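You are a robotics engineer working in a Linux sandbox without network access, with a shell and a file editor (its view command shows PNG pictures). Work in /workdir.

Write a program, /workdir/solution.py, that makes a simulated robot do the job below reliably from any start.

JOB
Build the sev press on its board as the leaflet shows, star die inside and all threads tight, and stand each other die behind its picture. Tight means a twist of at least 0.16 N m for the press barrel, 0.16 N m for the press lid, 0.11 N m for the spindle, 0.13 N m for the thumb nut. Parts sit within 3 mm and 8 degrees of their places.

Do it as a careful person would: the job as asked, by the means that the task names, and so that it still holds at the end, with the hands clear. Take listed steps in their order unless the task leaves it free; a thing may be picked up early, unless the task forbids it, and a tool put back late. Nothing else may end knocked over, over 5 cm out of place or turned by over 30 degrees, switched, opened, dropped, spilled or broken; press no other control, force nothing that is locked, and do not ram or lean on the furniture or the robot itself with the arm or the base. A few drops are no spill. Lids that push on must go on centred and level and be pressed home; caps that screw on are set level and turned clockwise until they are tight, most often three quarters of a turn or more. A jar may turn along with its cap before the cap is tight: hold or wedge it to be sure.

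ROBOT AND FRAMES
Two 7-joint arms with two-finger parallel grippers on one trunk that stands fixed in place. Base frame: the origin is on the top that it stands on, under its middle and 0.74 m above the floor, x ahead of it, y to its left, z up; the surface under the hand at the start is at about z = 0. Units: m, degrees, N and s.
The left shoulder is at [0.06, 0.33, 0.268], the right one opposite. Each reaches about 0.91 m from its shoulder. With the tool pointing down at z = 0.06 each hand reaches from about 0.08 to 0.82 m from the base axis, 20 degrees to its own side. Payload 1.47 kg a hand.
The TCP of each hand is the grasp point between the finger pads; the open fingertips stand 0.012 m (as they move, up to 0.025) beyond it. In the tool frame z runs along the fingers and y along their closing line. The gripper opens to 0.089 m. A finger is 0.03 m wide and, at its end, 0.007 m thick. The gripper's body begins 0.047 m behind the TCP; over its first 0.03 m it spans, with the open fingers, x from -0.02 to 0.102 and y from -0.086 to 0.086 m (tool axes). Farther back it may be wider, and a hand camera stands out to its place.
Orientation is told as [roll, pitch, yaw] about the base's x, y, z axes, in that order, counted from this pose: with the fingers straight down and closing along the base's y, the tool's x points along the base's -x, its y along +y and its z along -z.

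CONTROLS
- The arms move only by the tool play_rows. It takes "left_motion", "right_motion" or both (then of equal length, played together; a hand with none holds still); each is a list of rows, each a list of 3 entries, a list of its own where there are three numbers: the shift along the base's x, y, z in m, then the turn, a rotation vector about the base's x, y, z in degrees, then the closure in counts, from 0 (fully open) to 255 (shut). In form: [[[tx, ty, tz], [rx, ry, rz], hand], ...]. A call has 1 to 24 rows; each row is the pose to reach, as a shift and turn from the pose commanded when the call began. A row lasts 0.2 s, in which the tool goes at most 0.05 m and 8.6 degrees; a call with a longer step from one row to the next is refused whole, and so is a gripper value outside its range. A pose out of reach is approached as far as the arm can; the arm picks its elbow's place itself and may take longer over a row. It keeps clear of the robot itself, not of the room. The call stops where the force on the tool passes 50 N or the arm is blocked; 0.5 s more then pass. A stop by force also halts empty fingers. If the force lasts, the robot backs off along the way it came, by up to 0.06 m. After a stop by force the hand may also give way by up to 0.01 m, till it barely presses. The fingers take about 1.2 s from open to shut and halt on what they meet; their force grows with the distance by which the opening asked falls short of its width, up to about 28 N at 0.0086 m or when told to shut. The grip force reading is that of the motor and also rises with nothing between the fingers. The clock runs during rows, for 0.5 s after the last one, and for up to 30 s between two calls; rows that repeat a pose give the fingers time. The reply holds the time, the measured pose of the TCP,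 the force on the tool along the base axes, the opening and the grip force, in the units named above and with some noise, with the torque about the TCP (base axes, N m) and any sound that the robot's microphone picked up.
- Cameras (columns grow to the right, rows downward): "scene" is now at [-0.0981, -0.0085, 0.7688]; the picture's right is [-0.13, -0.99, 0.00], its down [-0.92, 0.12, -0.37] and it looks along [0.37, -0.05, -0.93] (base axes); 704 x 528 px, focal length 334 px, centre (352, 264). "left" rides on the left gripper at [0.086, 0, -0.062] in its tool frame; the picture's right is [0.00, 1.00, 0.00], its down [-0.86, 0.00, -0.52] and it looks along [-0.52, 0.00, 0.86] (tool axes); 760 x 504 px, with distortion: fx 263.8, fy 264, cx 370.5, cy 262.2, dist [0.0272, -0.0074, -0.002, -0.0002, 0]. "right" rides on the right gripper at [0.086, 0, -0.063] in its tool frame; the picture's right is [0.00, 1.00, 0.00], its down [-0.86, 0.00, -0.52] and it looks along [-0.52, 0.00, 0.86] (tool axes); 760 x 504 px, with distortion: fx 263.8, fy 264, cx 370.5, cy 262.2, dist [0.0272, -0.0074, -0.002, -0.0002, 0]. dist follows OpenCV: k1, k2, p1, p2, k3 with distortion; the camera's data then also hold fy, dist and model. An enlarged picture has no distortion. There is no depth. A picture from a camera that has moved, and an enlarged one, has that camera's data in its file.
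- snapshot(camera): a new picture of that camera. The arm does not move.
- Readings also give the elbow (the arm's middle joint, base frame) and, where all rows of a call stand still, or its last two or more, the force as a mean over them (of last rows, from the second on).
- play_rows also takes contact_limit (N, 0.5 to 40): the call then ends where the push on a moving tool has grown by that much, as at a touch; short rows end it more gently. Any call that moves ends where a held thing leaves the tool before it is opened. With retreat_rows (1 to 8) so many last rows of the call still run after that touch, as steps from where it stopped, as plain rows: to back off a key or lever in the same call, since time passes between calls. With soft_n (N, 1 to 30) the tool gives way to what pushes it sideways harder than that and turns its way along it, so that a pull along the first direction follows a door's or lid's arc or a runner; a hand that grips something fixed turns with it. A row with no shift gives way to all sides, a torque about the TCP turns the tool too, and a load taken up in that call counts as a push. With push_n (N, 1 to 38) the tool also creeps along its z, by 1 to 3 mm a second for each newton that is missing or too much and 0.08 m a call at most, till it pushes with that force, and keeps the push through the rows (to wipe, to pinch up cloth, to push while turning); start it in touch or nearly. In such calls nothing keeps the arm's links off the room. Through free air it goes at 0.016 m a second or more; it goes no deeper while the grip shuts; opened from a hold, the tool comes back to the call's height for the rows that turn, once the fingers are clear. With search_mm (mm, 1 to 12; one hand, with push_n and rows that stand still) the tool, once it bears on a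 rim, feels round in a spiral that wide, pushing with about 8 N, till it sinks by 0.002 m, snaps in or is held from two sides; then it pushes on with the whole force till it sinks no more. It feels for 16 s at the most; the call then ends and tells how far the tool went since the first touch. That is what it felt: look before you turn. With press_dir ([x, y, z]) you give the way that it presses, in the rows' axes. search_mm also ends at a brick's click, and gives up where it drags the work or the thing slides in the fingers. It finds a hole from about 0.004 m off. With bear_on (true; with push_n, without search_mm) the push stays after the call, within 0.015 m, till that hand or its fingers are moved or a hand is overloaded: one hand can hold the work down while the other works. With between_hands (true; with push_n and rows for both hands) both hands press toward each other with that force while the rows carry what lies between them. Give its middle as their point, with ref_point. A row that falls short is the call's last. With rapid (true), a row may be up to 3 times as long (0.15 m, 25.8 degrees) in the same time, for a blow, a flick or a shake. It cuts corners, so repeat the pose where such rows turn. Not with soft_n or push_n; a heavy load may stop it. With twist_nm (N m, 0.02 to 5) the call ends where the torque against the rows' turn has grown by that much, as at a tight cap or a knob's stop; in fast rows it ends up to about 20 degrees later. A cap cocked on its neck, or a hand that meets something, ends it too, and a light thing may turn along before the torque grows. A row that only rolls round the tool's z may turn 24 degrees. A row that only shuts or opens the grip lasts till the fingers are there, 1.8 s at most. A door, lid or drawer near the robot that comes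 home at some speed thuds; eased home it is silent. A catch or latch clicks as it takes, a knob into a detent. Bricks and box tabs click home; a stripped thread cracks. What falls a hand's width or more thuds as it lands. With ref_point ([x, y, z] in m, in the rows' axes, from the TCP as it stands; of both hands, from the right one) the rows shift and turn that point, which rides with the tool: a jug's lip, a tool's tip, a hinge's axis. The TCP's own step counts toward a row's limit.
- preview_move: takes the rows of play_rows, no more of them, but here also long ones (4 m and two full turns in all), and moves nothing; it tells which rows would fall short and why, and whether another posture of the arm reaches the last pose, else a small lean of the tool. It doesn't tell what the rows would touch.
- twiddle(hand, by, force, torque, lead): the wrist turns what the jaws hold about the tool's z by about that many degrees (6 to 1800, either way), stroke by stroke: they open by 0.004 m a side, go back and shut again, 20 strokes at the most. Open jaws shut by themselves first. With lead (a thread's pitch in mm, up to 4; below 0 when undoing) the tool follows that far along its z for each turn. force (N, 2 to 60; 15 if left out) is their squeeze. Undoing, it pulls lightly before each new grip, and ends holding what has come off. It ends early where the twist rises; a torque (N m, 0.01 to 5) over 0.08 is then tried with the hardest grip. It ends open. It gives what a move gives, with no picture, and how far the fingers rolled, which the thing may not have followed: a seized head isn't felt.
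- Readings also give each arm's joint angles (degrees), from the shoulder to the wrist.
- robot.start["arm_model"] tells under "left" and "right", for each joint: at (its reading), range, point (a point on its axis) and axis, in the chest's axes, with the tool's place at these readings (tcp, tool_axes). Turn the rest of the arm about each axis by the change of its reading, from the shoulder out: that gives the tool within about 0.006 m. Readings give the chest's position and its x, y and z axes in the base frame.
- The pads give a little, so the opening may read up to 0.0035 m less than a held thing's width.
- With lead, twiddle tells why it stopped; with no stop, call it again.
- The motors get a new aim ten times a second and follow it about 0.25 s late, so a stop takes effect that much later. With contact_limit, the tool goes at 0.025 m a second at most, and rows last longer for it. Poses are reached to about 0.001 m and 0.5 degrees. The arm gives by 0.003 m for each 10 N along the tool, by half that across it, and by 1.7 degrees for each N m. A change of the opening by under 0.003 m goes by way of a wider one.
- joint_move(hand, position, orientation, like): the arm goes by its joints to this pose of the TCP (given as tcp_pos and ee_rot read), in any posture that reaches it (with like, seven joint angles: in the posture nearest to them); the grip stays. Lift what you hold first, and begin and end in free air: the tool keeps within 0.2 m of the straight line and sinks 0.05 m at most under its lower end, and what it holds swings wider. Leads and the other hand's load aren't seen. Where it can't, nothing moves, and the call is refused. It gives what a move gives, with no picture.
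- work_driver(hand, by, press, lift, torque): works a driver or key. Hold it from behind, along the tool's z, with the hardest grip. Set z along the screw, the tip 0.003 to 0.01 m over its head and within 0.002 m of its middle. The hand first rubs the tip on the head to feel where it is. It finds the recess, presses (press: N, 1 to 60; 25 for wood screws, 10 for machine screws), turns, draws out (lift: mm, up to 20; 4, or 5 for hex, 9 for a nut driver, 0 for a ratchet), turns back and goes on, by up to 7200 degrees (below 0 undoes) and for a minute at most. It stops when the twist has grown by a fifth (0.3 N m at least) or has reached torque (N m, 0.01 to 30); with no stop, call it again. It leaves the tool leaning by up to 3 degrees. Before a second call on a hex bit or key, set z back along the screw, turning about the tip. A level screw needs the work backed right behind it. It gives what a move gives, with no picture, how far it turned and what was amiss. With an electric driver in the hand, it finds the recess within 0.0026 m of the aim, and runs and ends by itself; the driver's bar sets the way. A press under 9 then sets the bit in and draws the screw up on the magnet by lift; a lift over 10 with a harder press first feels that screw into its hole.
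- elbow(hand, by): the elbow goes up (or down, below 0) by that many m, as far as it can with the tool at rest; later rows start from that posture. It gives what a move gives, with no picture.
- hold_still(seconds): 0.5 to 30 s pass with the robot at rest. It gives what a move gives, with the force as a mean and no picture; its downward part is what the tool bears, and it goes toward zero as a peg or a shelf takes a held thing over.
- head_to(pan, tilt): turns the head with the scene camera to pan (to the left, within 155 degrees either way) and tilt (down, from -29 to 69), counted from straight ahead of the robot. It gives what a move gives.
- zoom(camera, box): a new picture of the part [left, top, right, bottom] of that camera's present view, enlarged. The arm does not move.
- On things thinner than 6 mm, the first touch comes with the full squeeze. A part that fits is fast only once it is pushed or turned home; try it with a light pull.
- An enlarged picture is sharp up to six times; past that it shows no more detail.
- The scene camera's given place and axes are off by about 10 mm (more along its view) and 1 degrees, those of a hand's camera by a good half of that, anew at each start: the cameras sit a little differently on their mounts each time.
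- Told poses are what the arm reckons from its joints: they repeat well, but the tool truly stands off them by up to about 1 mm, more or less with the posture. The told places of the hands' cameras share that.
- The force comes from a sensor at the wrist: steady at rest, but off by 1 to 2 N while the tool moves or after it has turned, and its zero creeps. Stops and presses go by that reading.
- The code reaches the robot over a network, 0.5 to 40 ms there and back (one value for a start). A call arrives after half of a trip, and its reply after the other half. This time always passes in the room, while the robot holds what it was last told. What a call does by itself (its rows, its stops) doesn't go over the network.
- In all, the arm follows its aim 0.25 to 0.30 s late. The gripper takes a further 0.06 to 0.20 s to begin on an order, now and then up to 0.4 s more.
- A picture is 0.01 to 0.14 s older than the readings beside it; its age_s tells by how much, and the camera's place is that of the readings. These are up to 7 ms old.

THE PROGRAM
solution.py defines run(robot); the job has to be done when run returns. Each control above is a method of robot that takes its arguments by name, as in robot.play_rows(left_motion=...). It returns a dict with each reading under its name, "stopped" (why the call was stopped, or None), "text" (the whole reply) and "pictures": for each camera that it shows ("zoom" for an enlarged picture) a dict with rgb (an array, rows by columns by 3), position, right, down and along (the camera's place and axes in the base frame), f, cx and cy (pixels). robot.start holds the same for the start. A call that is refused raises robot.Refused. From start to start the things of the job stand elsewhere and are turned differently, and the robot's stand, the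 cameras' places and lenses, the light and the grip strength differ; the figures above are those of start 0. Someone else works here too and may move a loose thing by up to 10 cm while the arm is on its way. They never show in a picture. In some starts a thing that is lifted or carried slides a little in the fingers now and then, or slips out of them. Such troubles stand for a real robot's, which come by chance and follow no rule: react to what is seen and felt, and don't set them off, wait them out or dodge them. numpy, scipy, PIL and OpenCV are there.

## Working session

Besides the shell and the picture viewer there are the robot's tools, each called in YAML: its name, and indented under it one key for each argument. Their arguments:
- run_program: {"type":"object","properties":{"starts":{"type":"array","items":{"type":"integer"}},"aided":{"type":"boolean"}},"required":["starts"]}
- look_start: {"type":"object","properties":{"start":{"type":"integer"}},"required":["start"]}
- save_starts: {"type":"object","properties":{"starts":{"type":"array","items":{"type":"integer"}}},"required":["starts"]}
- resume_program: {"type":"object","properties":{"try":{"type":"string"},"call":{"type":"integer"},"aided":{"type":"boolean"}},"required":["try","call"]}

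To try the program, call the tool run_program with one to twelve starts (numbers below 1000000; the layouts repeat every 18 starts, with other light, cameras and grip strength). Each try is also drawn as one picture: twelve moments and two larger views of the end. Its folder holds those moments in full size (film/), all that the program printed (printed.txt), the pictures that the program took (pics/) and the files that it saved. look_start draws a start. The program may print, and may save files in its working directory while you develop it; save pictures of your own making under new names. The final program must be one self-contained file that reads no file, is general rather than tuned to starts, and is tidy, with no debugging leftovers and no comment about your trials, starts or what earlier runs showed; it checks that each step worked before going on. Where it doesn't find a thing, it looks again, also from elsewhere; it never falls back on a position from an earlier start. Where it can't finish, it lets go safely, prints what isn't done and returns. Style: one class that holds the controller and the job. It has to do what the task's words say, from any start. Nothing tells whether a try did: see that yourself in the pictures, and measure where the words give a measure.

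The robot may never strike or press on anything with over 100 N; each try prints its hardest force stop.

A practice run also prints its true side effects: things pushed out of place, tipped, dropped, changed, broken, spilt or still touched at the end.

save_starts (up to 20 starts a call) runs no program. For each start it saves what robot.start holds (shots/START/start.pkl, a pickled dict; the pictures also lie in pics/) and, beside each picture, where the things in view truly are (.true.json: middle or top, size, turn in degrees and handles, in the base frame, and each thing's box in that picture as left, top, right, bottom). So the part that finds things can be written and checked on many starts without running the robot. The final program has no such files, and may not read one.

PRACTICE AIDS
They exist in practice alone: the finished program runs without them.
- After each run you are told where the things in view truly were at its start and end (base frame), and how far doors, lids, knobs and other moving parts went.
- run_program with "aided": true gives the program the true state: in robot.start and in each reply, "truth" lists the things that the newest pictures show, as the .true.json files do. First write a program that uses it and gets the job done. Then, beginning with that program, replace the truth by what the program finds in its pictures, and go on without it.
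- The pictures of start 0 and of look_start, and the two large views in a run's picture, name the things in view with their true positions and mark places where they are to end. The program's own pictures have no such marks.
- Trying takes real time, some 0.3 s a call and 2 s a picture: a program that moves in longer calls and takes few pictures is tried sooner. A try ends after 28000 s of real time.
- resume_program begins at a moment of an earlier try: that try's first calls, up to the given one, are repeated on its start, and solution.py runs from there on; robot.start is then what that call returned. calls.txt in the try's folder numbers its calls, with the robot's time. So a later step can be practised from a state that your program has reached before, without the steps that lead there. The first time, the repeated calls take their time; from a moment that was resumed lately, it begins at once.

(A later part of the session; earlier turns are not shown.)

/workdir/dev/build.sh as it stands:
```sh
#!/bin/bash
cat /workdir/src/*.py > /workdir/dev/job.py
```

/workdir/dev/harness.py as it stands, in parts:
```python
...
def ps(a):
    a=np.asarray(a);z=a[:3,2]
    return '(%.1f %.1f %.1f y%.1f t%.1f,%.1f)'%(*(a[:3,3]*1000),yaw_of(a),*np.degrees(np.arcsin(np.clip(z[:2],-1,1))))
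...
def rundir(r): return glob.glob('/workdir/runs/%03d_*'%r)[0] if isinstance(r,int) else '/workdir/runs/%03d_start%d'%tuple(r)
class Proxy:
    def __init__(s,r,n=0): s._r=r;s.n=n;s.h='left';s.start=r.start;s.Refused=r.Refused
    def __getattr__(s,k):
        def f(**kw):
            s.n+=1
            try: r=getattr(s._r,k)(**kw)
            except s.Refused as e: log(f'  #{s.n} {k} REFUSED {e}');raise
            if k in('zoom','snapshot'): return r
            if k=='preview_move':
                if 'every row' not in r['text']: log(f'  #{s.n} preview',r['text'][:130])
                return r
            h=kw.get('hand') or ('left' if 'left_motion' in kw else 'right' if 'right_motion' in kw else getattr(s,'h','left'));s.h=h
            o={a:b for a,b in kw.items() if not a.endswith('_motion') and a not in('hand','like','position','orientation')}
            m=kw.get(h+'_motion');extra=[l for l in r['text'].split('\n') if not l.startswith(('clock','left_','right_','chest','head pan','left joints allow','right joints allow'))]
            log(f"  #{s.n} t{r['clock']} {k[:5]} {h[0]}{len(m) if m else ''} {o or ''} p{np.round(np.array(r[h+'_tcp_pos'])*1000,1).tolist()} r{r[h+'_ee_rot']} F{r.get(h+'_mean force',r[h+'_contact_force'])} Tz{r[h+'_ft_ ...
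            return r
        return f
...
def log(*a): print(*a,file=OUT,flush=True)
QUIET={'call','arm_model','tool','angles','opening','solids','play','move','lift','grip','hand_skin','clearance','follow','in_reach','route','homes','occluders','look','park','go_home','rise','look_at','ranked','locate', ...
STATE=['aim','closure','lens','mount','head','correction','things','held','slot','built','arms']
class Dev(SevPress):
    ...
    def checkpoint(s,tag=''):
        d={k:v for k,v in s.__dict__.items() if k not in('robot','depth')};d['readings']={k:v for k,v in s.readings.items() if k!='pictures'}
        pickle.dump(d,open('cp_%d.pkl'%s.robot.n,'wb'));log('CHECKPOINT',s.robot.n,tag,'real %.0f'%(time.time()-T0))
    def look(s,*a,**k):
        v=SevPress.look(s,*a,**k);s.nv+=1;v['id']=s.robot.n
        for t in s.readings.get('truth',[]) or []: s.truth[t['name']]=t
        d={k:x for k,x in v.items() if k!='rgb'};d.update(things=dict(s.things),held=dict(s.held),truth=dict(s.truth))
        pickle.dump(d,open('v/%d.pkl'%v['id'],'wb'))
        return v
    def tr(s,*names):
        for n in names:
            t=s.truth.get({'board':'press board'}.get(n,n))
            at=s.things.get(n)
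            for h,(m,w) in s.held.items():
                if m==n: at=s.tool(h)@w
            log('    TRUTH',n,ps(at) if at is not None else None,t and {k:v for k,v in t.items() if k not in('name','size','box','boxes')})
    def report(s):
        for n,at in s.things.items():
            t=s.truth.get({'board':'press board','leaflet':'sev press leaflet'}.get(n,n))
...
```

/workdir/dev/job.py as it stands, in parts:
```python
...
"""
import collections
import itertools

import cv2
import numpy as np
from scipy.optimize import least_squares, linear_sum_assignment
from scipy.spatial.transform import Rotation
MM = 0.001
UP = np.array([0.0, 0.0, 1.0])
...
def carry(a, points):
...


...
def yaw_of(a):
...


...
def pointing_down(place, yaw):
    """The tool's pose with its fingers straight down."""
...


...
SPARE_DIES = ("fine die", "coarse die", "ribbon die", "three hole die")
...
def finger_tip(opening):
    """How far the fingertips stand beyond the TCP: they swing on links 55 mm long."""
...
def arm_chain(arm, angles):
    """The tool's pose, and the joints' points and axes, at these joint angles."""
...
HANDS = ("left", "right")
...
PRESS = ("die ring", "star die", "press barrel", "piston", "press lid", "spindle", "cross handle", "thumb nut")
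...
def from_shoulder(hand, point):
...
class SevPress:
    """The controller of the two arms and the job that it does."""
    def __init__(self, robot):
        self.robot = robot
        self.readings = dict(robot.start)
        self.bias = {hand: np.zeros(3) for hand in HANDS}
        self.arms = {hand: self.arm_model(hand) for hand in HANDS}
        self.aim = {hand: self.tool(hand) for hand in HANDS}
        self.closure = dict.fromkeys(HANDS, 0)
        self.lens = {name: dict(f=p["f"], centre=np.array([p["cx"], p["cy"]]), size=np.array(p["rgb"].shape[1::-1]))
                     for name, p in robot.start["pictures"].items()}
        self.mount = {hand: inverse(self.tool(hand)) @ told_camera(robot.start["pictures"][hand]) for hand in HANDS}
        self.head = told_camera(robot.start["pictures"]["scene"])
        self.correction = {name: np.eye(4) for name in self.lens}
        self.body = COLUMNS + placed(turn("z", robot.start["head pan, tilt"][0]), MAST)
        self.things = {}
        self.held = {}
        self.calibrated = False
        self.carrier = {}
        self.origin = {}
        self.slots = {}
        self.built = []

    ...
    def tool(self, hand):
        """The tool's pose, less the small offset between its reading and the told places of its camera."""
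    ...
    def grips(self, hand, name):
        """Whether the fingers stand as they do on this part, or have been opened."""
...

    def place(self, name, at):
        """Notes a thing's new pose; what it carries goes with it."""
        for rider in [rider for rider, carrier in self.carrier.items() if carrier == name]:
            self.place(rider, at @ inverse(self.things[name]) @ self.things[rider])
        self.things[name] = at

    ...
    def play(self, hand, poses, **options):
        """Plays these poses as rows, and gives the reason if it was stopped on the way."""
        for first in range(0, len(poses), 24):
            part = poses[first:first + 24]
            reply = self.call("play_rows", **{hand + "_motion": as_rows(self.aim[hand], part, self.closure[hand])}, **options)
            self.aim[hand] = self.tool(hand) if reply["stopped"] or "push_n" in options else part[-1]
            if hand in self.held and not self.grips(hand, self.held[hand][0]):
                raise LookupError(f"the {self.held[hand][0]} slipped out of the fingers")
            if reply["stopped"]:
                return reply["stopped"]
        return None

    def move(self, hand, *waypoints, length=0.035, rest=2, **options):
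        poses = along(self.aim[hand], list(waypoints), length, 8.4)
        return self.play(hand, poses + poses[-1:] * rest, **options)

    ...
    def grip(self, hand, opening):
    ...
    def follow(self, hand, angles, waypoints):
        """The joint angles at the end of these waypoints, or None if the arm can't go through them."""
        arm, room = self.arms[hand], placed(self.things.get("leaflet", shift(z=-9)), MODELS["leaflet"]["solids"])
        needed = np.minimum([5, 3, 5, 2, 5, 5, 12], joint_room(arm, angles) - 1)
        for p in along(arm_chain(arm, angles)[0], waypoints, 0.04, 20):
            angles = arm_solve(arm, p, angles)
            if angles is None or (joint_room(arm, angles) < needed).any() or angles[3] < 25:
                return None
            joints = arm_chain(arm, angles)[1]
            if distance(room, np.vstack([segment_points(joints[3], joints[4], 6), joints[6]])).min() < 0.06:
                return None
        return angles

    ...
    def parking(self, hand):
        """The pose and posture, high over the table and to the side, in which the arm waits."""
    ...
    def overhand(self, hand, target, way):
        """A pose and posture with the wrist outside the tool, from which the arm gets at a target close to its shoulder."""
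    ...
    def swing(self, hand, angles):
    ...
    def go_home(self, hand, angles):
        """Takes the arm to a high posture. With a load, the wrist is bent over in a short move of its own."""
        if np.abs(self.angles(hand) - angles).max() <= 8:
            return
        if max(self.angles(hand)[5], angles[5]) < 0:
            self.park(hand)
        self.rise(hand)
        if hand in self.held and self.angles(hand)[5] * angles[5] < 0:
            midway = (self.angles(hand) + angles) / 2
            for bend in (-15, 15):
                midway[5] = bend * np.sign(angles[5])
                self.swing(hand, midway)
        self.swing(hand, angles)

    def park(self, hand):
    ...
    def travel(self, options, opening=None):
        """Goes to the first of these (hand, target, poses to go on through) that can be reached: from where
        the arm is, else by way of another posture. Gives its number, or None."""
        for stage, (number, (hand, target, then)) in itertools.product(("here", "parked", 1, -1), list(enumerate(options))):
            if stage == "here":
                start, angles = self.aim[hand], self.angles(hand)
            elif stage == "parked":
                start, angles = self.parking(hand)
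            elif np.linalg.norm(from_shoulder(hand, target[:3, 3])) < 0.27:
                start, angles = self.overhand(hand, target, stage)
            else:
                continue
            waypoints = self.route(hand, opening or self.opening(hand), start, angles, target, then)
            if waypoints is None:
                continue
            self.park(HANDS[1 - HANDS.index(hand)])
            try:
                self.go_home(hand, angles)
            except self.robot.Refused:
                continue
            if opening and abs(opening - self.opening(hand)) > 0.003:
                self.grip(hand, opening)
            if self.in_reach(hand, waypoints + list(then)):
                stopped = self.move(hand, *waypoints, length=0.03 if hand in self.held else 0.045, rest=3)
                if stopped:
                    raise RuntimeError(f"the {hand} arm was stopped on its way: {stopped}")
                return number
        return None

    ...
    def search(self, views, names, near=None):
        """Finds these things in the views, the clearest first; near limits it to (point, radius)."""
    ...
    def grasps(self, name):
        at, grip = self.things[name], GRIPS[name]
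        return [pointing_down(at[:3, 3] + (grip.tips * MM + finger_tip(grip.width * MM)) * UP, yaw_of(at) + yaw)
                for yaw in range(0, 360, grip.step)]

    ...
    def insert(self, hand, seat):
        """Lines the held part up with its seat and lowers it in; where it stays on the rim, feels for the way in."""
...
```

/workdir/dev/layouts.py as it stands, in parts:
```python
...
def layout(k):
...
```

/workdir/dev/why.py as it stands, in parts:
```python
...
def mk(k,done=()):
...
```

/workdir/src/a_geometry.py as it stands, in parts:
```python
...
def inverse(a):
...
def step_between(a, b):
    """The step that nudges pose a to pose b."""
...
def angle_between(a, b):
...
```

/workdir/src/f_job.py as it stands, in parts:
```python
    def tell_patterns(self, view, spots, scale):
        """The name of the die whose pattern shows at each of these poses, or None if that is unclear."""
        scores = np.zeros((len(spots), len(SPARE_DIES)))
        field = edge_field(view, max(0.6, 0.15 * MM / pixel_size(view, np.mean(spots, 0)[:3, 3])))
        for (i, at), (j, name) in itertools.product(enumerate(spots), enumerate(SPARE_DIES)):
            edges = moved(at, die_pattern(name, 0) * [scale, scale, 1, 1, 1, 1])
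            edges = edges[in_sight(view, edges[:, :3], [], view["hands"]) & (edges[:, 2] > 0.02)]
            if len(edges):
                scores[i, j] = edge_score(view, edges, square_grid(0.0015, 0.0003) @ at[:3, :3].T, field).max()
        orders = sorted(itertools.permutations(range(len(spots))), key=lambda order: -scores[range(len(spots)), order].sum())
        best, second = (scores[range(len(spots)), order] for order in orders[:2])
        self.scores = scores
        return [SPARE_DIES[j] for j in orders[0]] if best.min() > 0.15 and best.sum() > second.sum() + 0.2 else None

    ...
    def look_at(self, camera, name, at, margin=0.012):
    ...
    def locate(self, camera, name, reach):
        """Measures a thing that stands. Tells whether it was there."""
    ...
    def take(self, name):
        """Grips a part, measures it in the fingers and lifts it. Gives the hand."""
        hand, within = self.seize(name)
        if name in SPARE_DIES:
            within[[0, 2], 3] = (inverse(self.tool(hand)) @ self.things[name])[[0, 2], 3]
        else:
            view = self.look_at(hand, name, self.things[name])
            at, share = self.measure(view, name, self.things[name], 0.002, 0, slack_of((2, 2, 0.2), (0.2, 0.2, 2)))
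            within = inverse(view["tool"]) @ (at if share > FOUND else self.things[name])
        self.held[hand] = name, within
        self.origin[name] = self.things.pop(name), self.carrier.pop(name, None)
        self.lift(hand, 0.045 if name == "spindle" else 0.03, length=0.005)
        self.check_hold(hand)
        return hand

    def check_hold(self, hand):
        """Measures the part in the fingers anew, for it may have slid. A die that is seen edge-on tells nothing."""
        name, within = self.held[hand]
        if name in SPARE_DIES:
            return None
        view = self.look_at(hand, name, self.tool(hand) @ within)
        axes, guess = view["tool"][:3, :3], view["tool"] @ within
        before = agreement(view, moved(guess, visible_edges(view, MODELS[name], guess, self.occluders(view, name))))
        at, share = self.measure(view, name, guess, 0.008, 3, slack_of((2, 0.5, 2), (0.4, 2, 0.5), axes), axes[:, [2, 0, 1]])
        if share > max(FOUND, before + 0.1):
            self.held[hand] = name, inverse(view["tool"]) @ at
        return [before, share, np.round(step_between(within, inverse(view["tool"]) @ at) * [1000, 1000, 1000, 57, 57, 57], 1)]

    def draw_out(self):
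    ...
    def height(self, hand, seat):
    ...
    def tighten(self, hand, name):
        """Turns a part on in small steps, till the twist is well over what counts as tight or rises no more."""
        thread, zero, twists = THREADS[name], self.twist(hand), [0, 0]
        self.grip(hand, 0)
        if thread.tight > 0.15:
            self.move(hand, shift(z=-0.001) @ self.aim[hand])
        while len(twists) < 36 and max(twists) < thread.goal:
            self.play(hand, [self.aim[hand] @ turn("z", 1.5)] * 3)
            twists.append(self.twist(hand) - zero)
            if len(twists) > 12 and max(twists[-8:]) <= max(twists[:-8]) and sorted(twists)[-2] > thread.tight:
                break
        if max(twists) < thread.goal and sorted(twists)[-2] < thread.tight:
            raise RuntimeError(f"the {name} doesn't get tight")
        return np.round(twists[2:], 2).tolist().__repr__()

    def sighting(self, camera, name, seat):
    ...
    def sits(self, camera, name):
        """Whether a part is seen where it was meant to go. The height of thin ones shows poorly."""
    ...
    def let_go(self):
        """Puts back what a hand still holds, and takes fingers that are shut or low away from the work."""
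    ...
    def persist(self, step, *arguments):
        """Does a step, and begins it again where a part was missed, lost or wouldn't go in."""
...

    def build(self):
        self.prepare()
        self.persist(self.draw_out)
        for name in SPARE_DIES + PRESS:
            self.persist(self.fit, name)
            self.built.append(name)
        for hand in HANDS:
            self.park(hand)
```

```bash
cd /workdir; sed -n '/CHECKPOINT 51/,$p' runs/027_start10/out.txt | head -32 | cut -c1-330; echo; sed -n '/CHECKPOINT 56/,/> fit/p' runs/027_start0/out.txt | head -32 | cut -c1-230
```

```text
CHECKPOINT 51 prepared real 272
 > draw_out
  > seize die holder
   > hover die holder
  #53 t107.2 play_ r24  p[283.6, -284.7, 159.6] r[-0.2, 0.1, 25.8] F[-0.2, -1.1, 0.4] Tz-0.02 w88.8/0.0 q[-32, -63, 42, 164, 38, 75, 132]
  #54 t109.3 play_ r8  p[270.3, -290.3, 139.9] r[0.0, 0.0, -3.6] F[0.06, 0.01, -0.3] Tz0.01 w88.8/0.0 q[-35, -69, 46, 168, 44, 77, 157]
   < hover [right (0.0 0.0 25.5 y0.0 t0.0,-0.2)]
   = measure v55 die holder (270.9 -290.1 0.6 y176.4 t-0.1,-0.2) -> [(270.5 -290.0 0.7 y176.4 t-0.1,-0.2) 1]
  #56 t111.3 play_ r8  p[269.4, -289.8, 76.1] r[-0.1, 0.1, -3.6] F[-0.2, -0.1, 0.4] Tz0.01 w88.8/0.0 q[-14, -45, 36, 177, 34, 48, 172] right hand out of reach, approached as far as the arm can: row 4 (row 4: the arm would meet the robot's body; short by 0.016 m and 0.0 degrees)
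   = measure v57 die holder (270.5 -290.0 0.7 y176.4 t-0.1,-0.2) -> [(270.4 -290.5 0.3 y176.3 t-0.1,-0.2) 1]
  #58 t113.2 play_ r12  p[270.0, -290.3, 52.7] r[-0.1, 0.1, -3.7] F[-0.3, -0.1, -0.2] Tz0.01 w88.8/0.1 q[-10, -36, 31, 178, 30, 37, 176] right hand out of reach, approached as far as the arm can: row 6 (row 6: the arm would meet the robot's body; short by 0.004 m and 0.0 degrees)
  #59 t113.9 play_ r9 {'contact_limit': 6} p[270.0, -290.4, 52.8] r[-0.1, 0.0, -3.7] F[0.1, -0.1, 0.0] Tz0.0 w88.8/0.1 q[-10, -36, 31, 178, 30, 37, 176] right hand out of reach, approached as far as the arm can: row 1 (row 1: the arm would meet the robot's body; short by 0.005 m and 0.0 degrees)
  #60 t116.0 play_ r2  p[270.1, -290.4, 52.7] r[-0.1, 0.0, -3.7] F[-0.03, -0.05, 0.03] Tz-0.01 w0.0/17.9 q[-10, -36, 31, 178, 30, 37, 176]
 > let_go
  #61 t117.3 play_ r2  p[270.1, -290.4, 52.7] r[-0.1, 0.0, -3.7] F[-0.02, -0.1, 0.02] Tz0.0 w12.0/0.1 q[-10, -36, 31, 178, 30, 37, 176]
  #62 t118.9 play_ r5  p[269.7, -291.3, 112.5] r[0.0, 0.0, -3.6] F[-0.36, -0.01, 0.21] Tz0.0 w12.0/0.1 q[-18, -54, 34, 173, 32, 60, 170]
 > draw_out
  > seize die holder
   > hover die holder
  #63 t121.2 play_ r2  p[269.7, -291.2, 112.4] r[0.0, 0.0, -3.6] F[-0.04, -0.06, -0.01] Tz0.0 w85.6/0.1 q[-18, -54, 34, 173, 32, 60, 170]
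  #65 t123.0 play_ r6  p[269.3, -289.8, 221.0] r[0.0, 0.3, -3.6] F[-0.43, -0.21, 0.4] Tz0.0 w85.6/0.0 q[-31, -66, 30, 158, 28, 85, 164]
   < hover [right (0.0 0.0 25.5 y-0.0 t0.1,-0.2)]
   = measure v66 die holder (270.4 -290.5 0.3 y176.3 t-0.1,-0.2) -> [(270.5 -290.1 1.1 y176.4 t-0.1,-0.2) 1]
  #67 t125.3 play_ r8  p[269.5, -289.2, 121.6] r[0.1, 0.3, -3.6] F[0.06, -0.08, -0.11] Tz0.0 w85.6/0.0 q[-30, -64, 46, 171, 43, 70, 161]
   = measure v68 die holder (270.5 -290.1 1.1 y176.4 t-0.1,-0.2) -> [(270.3 -290.2 0.8 y176.4 t-0.1,-0.2) 1]
  #69 t129.1 play_ r21  p[270.2, -289.6, 57.4] r[0.0, 0.3, -3.7] F[0.1, 0.1, -0.3] Tz0.0 w85.6/0.1 q[-10, -37, 31, 178, 30, 39, 175] right hand out of reach, approached as far as the arm can: row 14 (row 14: the arm would meet the robot's body; short by 0.003 m and 0.0 degrees)
  #70 t129.8 play_ r10 {'contact_limit': 6} p[270.1, -289.7, 57.5] r[0.0, 0.3, -3.7] F[-0.1, 0.1, 0.0] Tz0.0 w85.6/0.1 q[-10, -37, 31, 178, 30, 39, 175] right hand out of reach, approached as far as the arm can: row 1 (row 1: the arm would meet the robot's body; short by 0.005 m and 0.0 degrees)
  #71 t131.9 play_ r2  p[270.1, -289.7, 57.4] r[0.0, -0.1, -3.7] F[0.09, -0.01, 0.1] Tz0.0 w0.0/22.6 q[-10, -38, 31, 178, 30, 39, 175]
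 > let_go
  #72 t133.2 play_ r2  p[270.1, -289.7, 57.4] r[0.0, -0.1, -3.7] F[0.01, -0.02, 0.13] Tz0.0 w12.0/0.1 q[-10, -38, 31, 178, 30, 39, 175]
  #73 t134.8 play_ r5  p[269.6, -290.5, 117.7] r[0.0, -0.1, -3.7] F[-0.43, 0.08, 0.26] Tz0.0 w12.0/0.1 q[-18, -56, 35, 173, 32, 62, 170]
 > draw_out

CHECKPOINT 56 prepared real 270
 > draw_out
  > seize die holder
   > hover die holder
  #58 t107.5 play_ r24  p[272.5, -309.6, 159.9] r[0.0, -0.2, 0.0] F[0.4, 0.0, 0.1] Tz-0.01 w88.8/0.1 q[-38, -68, 40, 167, 38, 78, 151]
  #59 t108.9 play_ r4  p[272.6, -310.0, 139.9] r[0.0, 0.0, 0.0] F[0.23, -0.19, -0.38] Tz0.0 w88.8/0.0 q[-37, -66, 43, 169, 41, 75, 151]
   < hover [right (0.0 0.0 25.5 y180.0 t-0.2,-0.0)]
   = measure v60 die holder (273.0 -309.6 -0.0 y-0.1 t0.2,-0.0) -> [(273.1 -308.3 0.5 y0.1 t0.2,-0.0) 1]
  #61 t111.7 play_ r8  p[272.1, -308.7, 40.6] r[-0.1, 0.0, 0.4] F[0.54, -0.25, -0.22] Tz0.0 w88.8/0.2 q[-11, -31, 27, 179, 26, 31, 169]
   = measure v62 die holder (273.1 -308.3 0.5 y0.1 t0.2,-0.0) -> [(273.4 -309.2 -0.6 y-0.0 t0.2,-0.0) 1]
  #63 t113.4 play_ r5  p[273.6, -308.7, 33.6] r[-0.1, 0.0, -0.2] F[0.26, -0.36, -0.16] Tz-0.01 w88.8/0.1 q[-12, -28, 28, 179, 27, 28, 169]
  #64 t115.0 play_ r5 {'contact_limit': 6} p[273.0, -310.3, 24.9] r[0.4, -0.1, -0.2] F[0.15, 0.04, 0.18] Tz0.0 w88.8/0.0 q[-12, -24, 27, 179, 28, 24, 168]
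  #65 t116.5 play_ r2  p[273.2, -310.3, 25.0] r[0.4, -0.2, -0.2] F[0.09, 0.24, 0.59] Tz0.01 w69.9/27.5 q[-12, -24, 27, 179, 28, 24, 168]
  < seize [right (0.0 0.0 25.5 y180.0 t-0.2,-0.0)]
  #66 t118.7 play_ r8 {'contact_limit': 12} p[299.9, -305.5, 24.8] r[0.4, -0.2, -0.2] F[-0.63, 0.1, 1.15] Tz-0.06 w69.9/27.7 q[-22, -18, 36, 174, 29, 23, 167]
  #67 t119.8 play_ r2  p[299.9, -305.5, 24.8] r[0.4, -0.2, -0.2] F[-0.19, 0.22, 0.11] Tz0.0 w83.6/0.0 q[-22, -18, 36, 174, 29, 23, 167]
  #68 t121.4 play_ r5  p[299.6, -305.6, 85.0] r[0.4, -0.2, -0.1] F[-0.39, 0.24, 0.07] Tz0.0 w83.6/0.0 q[-19, -37, 31, 172, 28, 44, 166]
 > fit fine die
```

```bash
cd /workdir; grep -c "out of reach" runs/02[47]_*/out.txt | tr '\n' ' '; echo; grep -h "out of reach" runs/02[47]_*/out.txt | grep -v 'p\[2[67]' | cut -c1-300 | head; echo; cat > dev/grabs.py <<'E'
import re,sys,glob,numpy as np
for f in sorted(sum([glob.glob(f'/workdir/runs/{int(r):03d}_*/out.txt') for r in sys.argv[1:]],[])):
    L=open(f).read().split('\n');name=None
    for i,l in enumerate(L):
        m=re.match(r' *> seize (.*)',l)
        if m: name=m.group(1)
        if re.match(r' *< seize',l):
            p=L[i-1];m=re.search(r'play_ ([lr])\d+ .*p\[(.*?)\] r\[(.*?)\].*q\[(.*?)\]',p)
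            P=np.array(eval(m.group(2)));q=eval(m.group(4));r=np.hypot(P[0]-60,P[1]-(330 if m.group(1)=='l' else -330))
            if r<250: print(f.split('/')[-2],name,'r%.0f z%.0f'%(r,P[2]),'FLIP' if q[5]<0 else 'nat',q)
E
python3 dev/grabs.py 24 27 | sort -t r -k1,1 | awk '{print}' | grep -v FLIP | cut -c1-100
```

```text
runs/024_start0/out.txt:0 runs/024_start1/out.txt:0 runs/024_start11/out.txt:0 runs/024_start12/out.txt:0 runs/024_start13/out.txt:0 runs/024_start14/out.txt:0 runs/024_start2/out.txt:0 runs/024_start4/out.txt:0 runs/024_start7/out.txt:0 runs/024_start9/out.txt:0 runs/027_start0/out.txt:0 runs/027_start10/out.txt:12 runs/027_start12/out.txt:0 runs/027_start13/out.txt:0 runs/027_start15/out.txt:0 runs/027_start16/out.txt:0 runs/027_start17/out.txt:0 runs/027_start3/out.txt:0 runs/027_start4/out.txt:0 runs/027_start6/out.txt:0 runs/027_start7/out.txt:0 runs/027_start9/out.txt:0 

027_start0 die holder r214 z25 nat (-12, -24, 27, 179, 28, 24, 168)
027_start13 three hole die r208 z54 nat (-8, -38, 28, 180, 28, 38, 85)
027_start15 press barrel r206 z85 nat (-10, -47, 17, 179, 17, 48, 2)
027_start16 coarse die r217 z55 nat (-21, -34, 21, 178, 20, 35, 61)
027_start16 star die r229 z45 nat (-58, -27, 25, 176, 22, 31, 104)
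027_start3 die holder r214 z26 nat (-15, -24, 27, 180, 26, 24, 160)
027_start4 press barrel r208 z84 nat (-8, -45, 8, 178, 8, 46, -16)
027_start4 star die r240 z44 nat (27, -23, -19, 174, -16, 28, -122)
027_start9 cross handle r209 z30 nat (-14, -27, 25, 180, 25, 27, 120)
```

```bash
cd /workdir; python3 - <<'E'
import re
p='src/e_controller.py';s=open(p).read()
s=s.replace('''        """Takes the arm to a high posture. With a load, the wrist is bent over in a short move of its own."""''','''        """Takes the arm to a high posture. With a load, the wrist is bent over in short moves."""''')
s=s.replace('''        if hand in self.held and self.angles(hand)[5] * angles[5] < 0:
            midway = (self.angles(hand) + angles) / 2
            for bend in (-15, 15):
                midway[5] = bend * np.sign(angles[5])
                self.swing(hand, midway)
        self.swing(hand, angles)
''','''        start = self.angles(hand)
        if hand in self.held and start[5] * angles[5] < 0:
            for share, bend in ((0.17, -58), (0.33, -30), (0.5, -15), (0.5, 15), (0.75, 50)):
                midway = start + share * (angles - start)
                midway[5] = bend * np.sign(angles[5])
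                with contextlib.suppress(self.robot.Refused):
                    self.swing(hand, midway)
        self.swing(hand, angles)
''')
s=s.replace('''        self.aim[hand] = self.tool(hand)

    def go_home''','''        self.aim[hand] = self.tool(hand)
        self.feel_load(hand)

    def go_home''')
s=s.replace('''            if hand in self.held and not self.grips(hand, self.held[hand][0]):
                raise LookupError(f"the {self.held[hand][0]} slipped out of the fingers")
            if reply["stopped"]:
                return reply["stopped"]
''','''            self.feel_load(hand)
            if reply["stopped"]:
                return reply["stopped"]
            if "out of reach" in reply["text"] and np.linalg.norm((self.tool(hand) - part[-1])[:3, 3]) > 0.004:
                self.aim[hand] = self.tool(hand)
                self.dead_ends[hand].append((part[-1][:3, 3], self.angles(hand)[5]))
                raise LookupError(f"the {hand} arm fell short")
''')
s=s.replace('''    def place(self, name, at):''','''    def feel_load(self, hand):
        if hand in self.held and not self.grips(hand, self.held[hand][0]):
            raise LookupError(f"the {self.held[hand][0]} slipped out of the fingers")

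    def place(self, name, at):''')
s=s.replace('''        self.closure = dict.fromkeys(HANDS, 0)
''','''        self.closure = dict.fromkeys(HANDS, 0)
        self.dead_ends = {hand: [] for hand in HANDS}
''')
s=s.replace('''                return None
            joints = arm_chain(arm, angles)[1]
''','''                return None
            if any(np.linalg.norm(p[:3, 3] - place) < 0.03 and angles[5] * bend > 0 for place, bend in self.dead_ends[hand]):
                return None
            joints = arm_chain(arm, angles)[1]
''')
s=s.replace("needed = np.minimum([5, 3, 5, 2, 5, 5, 12]","needed = np.minimum([5, 3, 5, 3, 5, 5, 12]")
s=s.replace('''            if stage == "here":
                start, angles = self.aim[hand], self.angles(hand)
            elif stage == "parked":
                start, angles = self.parking(hand)
            elif np.linalg.norm(from_shoulder(hand, target[:3, 3])) < 0.27:
                start, angles = self.overhand(hand, target, stage)
            else:
                continue
''','''            close = np.linalg.norm(from_shoulder(hand, target[:3, 3])) < 0.27
            if stage == "here" and (close or hand in self.held or self.angles(hand)[5] > 0):
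                start, angles = self.aim[hand], self.angles(hand)
            elif stage == "parked":
                start, angles = self.parking(hand)
            elif stage != "here" and close:
                start, angles = self.overhand(hand, target, stage)
            else:
                continue
''')
open(p,'w').write(s)
p='src/a_geometry.py';s=open(p).read()
s=s.replace("import collections\n","import collections\nimport contextlib\n").replace(", linear_sum_assignment","")
open(p,'w').write(s)
p='src/f_job.py';s=open(p).read()
s=s.replace('''        return [pointing_down(at[:3, 3] + (grip.tips * MM + finger_tip(grip.width * MM)) * UP, yaw_of(at) + yaw)
                for yaw in range(0, 360, grip.step)]''','''        spots = carry(at, np.array([(x, 0, 0) for x in ((-0.06, 0, 0.06) if name == "die holder" else (0,))]))
        return [pointing_down(spot + (grip.tips * MM + finger_tip(grip.width * MM)) * UP, yaw_of(at) + yaw)
                for spot in spots for yaw in range(0, 360, grip.step)]''')
open(p,'w').write(s)
E
dev/build.sh; grep -n angle_between dev/job.py; cat > /tmp/t.py <<'E'
import sys;sys.path.insert(0,'/workdir/dev')
from why import *
s=mk(13)
for hand,q0 in (('left',[130,-31,-48,114,157,-88,-147]),('left',[71,-31,-48,114,158,-88,-140]),('left',[20,-31,-48,114,158,-88,140]),('right',[24,-29,-48,114,159,-87,-57]),('right',[80,-28,-46,114,160,-87,130]),('right',[130,-28,-46,114,160,-87,130]),('right',[-80,-28,46,114,-160,-87,130])):
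    q0=np.array(q0,float);qp=s.parking(hand)[1];o=[]
    for sh,b in ((0,-87),(0.17,-58),(0.33,-30),(0.5,-15),(0.5,15),(0.75,50),(1,86)):
        m=q0+sh*(qp-q0);m[5]=b;o.append(str(np.round(arm_chain(s.arms[hand],m)[0][:3,3]*1000).astype(int)))
    print(hand,*o)
for k in range(18): print(k,ps(layout(k)['leaflet']),end=' ')
E
python3 /tmp/t.py
```

```text
64:def angle_between(a, b):
left [212 126 349] [410 114 389] [534 163 511] [566 266 609] [531 137 610] [504 239 505] [340 460 350]
left [311 352 349] [451 449 387] [532 501 509] [532 524 607] [565 394 610] [512 354 505] [340 460 350]
left [201 539 349] [269 682 387] [354 737 509] [402 708 607] [489 606 610] [496 454 505] [340 460 350]
right [ 219 -523  347] [ 293 -665  382] [ 379 -721  501] [ 421 -696  600] [ 504 -591  602] [ 500 -446  502] [ 340 -460  350]
right [ 305 -293  349] [ 463 -376  383] [ 553 -431  501] [ 554 -472  599] [ 576 -340  600] [ 516 -331  500] [ 340 -460  350]
right [ 189 -119  349] [393 -97 383] [ 526 -142  501] [ 568 -250  599] [ 532 -121  600] [ 506 -233  500] [ 340 -460  350]
right [ 305 -366  349] [ 466 -343  383] [ 561 -373  501] [ 568 -409  599] [ 532 -538  601] [ 424 -606  501] [ 340 -460  350]
0 (524.0 -153.0 0.0 y-93.0 t0.0,0.0) 1 (641.0 106.0 0.0 y-93.0 t0.0,0.0) 2 (658.0 3.0 0.0 y-94.0 t0.0,0.0) 3 (551.0 -120.0 0.0 y-94.0 t0.0,0.0) 4 (639.0 177.0 0.0 y-94.0 t0.0,0.0) 5 (646.0 -267.0 0.0 y-96.0 t0.0,0.0) 6 (541.0 -137.0 0.0 y-97.0 t0.0,0.0) 7 (618.0 -95.0 0.0 y-86.0 t0.0,0.0) 8 (648.0 42.0 0.0 y-96.0 t0.0,0.0) 9 (628.0 157.0 0.0 y-87.0 t0.0,0.0) 10 (602.0 -19.0 0.0 y-94.0 t0.0,0.0) 11 (660.0 105.0 0.0 y-88.0 t0.0,0.0) 12 (658.0 -26.0 0.0 y-93.0 t0.0,0.0) 13 (617.0 -112.0 0.0 y-95.0 t0.0,0.0) 14 (652.0 -98.0 0.0 y-91.0 t0.0,0.0) 15 (653.0 112.0 0.0 y-85.0 t0.0,0.0) 16 (617.0 -226.0 0.0 y-83.0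 t0.0,0.0) 17 (571.0 -10.0 0.0 y-90.0 t0.0,0.0) 
```

```bash
cd /workdir; python3 - <<'E'
p='src/f_job.py';s=open(p).read()
i=s.index("    def build(self):")
s=s[:i]+'''    def build(self):
        self.prepare()
        self.persist(self.draw_out)
        for name in SPARE_DIES + PRESS:
            try:
                self.persist(self.fit, name)
                self.built.append(name)
            except RuntimeError as trouble:
                if name in PRESS:
                    raise
                print(f"Going on without the {name}: {trouble}.")
                self.let_go()

    def inspect(self):
        """The parts that were put in place and should show there from above, but don't."""
        self.locate("scene", "board", 0.005)
        return [name for name in self.built if name in SPARE_DIES + PRESS[-2:] and not self.sits("scene", name)]

    def work(self):
        """Does the job as far as it can be done, takes the hands away and tells what is left."""
        troubles = RuntimeError, LookupError, self.robot.Refused
        try:
            self.build()
        except troubles as trouble:
            print(f"Stopped: {trouble}.")
        for step in (self.let_go, lambda: self.park("left"), lambda: self.park("right")):
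            with contextlib.suppress(*troubles):
                step()
        for name in self.inspect() if self.built else ():
            print(f"The {name} doesn't show in its place any more.")
        left = [name for name in SPARE_DIES + PRESS if name not in self.built]
        print("Not fitted: " + ", ".join(left) + "." if left else "The press is built and the dies stand in their slots.")


def run(robot):
    SevPress(robot).work()
'''
s=s.replace("        self.scores = scores\n","")
s=s.replace('''        return [before, share, np.round(step_between(within, inverse(view["tool"]) @ at) * [1000, 1000, 1000, 57, 57, 57], 1)]\n''','')
s=s.replace('''        if name in SPARE_DIES:
            return None
        view = self.look_at(hand, name, self.tool(hand) @ within)''','''        if name in SPARE_DIES:
            return
        view = self.look_at(hand, name, self.tool(hand) @ within)''')
s=s.replace("        return np.round(twists[2:], 2).tolist().__repr__()\n","")
open(p,'w').write(s)
p='src/a_geometry.py';s=open(p).read()
s=s.replace('''def angle_between(a, b):
    return np.degrees(np.arccos(np.clip(a @ b, -1, 1)))


''','')
open(p,'w').write(s)
p='dev/harness.py';s=open(p).read()
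s=s.replace("'centre_on'}","'centre_on','feel_load','work','build'}")
s=s.replace("class Proxy:","def angle_between(a,b): return np.degrees(np.arccos(np.clip(a@b,-1,1)))\njob.print=lambda *a:log('PRINT',*a)\nclass Proxy:")
open(p,'w').write(s)
E
cat > dev/full.py <<'E'
import sys; sys.path.insert(0,'/workdir/dev')
from harness import *
class Full(Dev):
    def prepare(s):
        Dev.prepare(s);s.report();s.checkpoint('prepared')
    def take(s,name):
        h=Dev.take(s,name);s.tr(name);return h
    def check_hold(s,h):
        w=s.held[h][1];SevPress.check_hold(s,h)
        if s.held[h][1] is not w: log('    SLID',s.held[h][0],np.round(step_between(w,s.held[h][1])*[1000,1000,1000,57,57,57],1))
    def insert(s,hand,seat):
        n=s.held[hand][0];s.tr(n);Dev.insert(s,hand,seat);log('    height',round(s.height(hand,seat),1))
    def fit(s,name):
        try: Dev.fit(s,name)
        except Exception as e:
            log('TROUBLE',name,repr(e));log(traceback.format_exc() if type(e) not in(LookupError,RuntimeError) else '');s.checkpoint('trouble')
            for c in (s.robot.h,'scene'): s.look(c)
            s.tr(name);raise
        s.tr(name,'board');s.built.append(name);s.checkpoint(name);s.built.pop()
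    def build(s):
        try: SevPress.build(s)
        except Exception:
            log(traceback.format_exc());s.checkpoint('failed');raise
@guarded
def run(robot):
    s=Full(robot);s.work();s.look('scene');s.tr(*s.truth)
E
cat > dev/st.sh <<'E'
#!/bin/bash
for d in /workdir/runs/$(printf %03d $1)_*; do echo "== $(basename $d) $(grep 'TROUBLE\|CHECKPOINT.*\(trouble\|failed\)\|PRINT\|^[A-Za-z]*Error\|^real\|REFUSED\|out of reach,' $d/out.txt | sed 's/CHECKPOINT//; s/ real [0-9]*$//; s/press //; s/ die//; s/PRINT The is built.*/DONE/; s/TROUBLE //; s/LookupError//; s/.*out of reach,.*/short/; s/.*REFUSED.*/refused/; s/ out of the fingers//' | uniq -c | sed 's/^ *1 //; s/^ *//' | tr '\n' ';')"; done
E
dev/build.sh; cp dev/full.py solution.py; python3 -c "import sys;sys.path.insert(0,'dev');import full"
```

```text
(no output)
```

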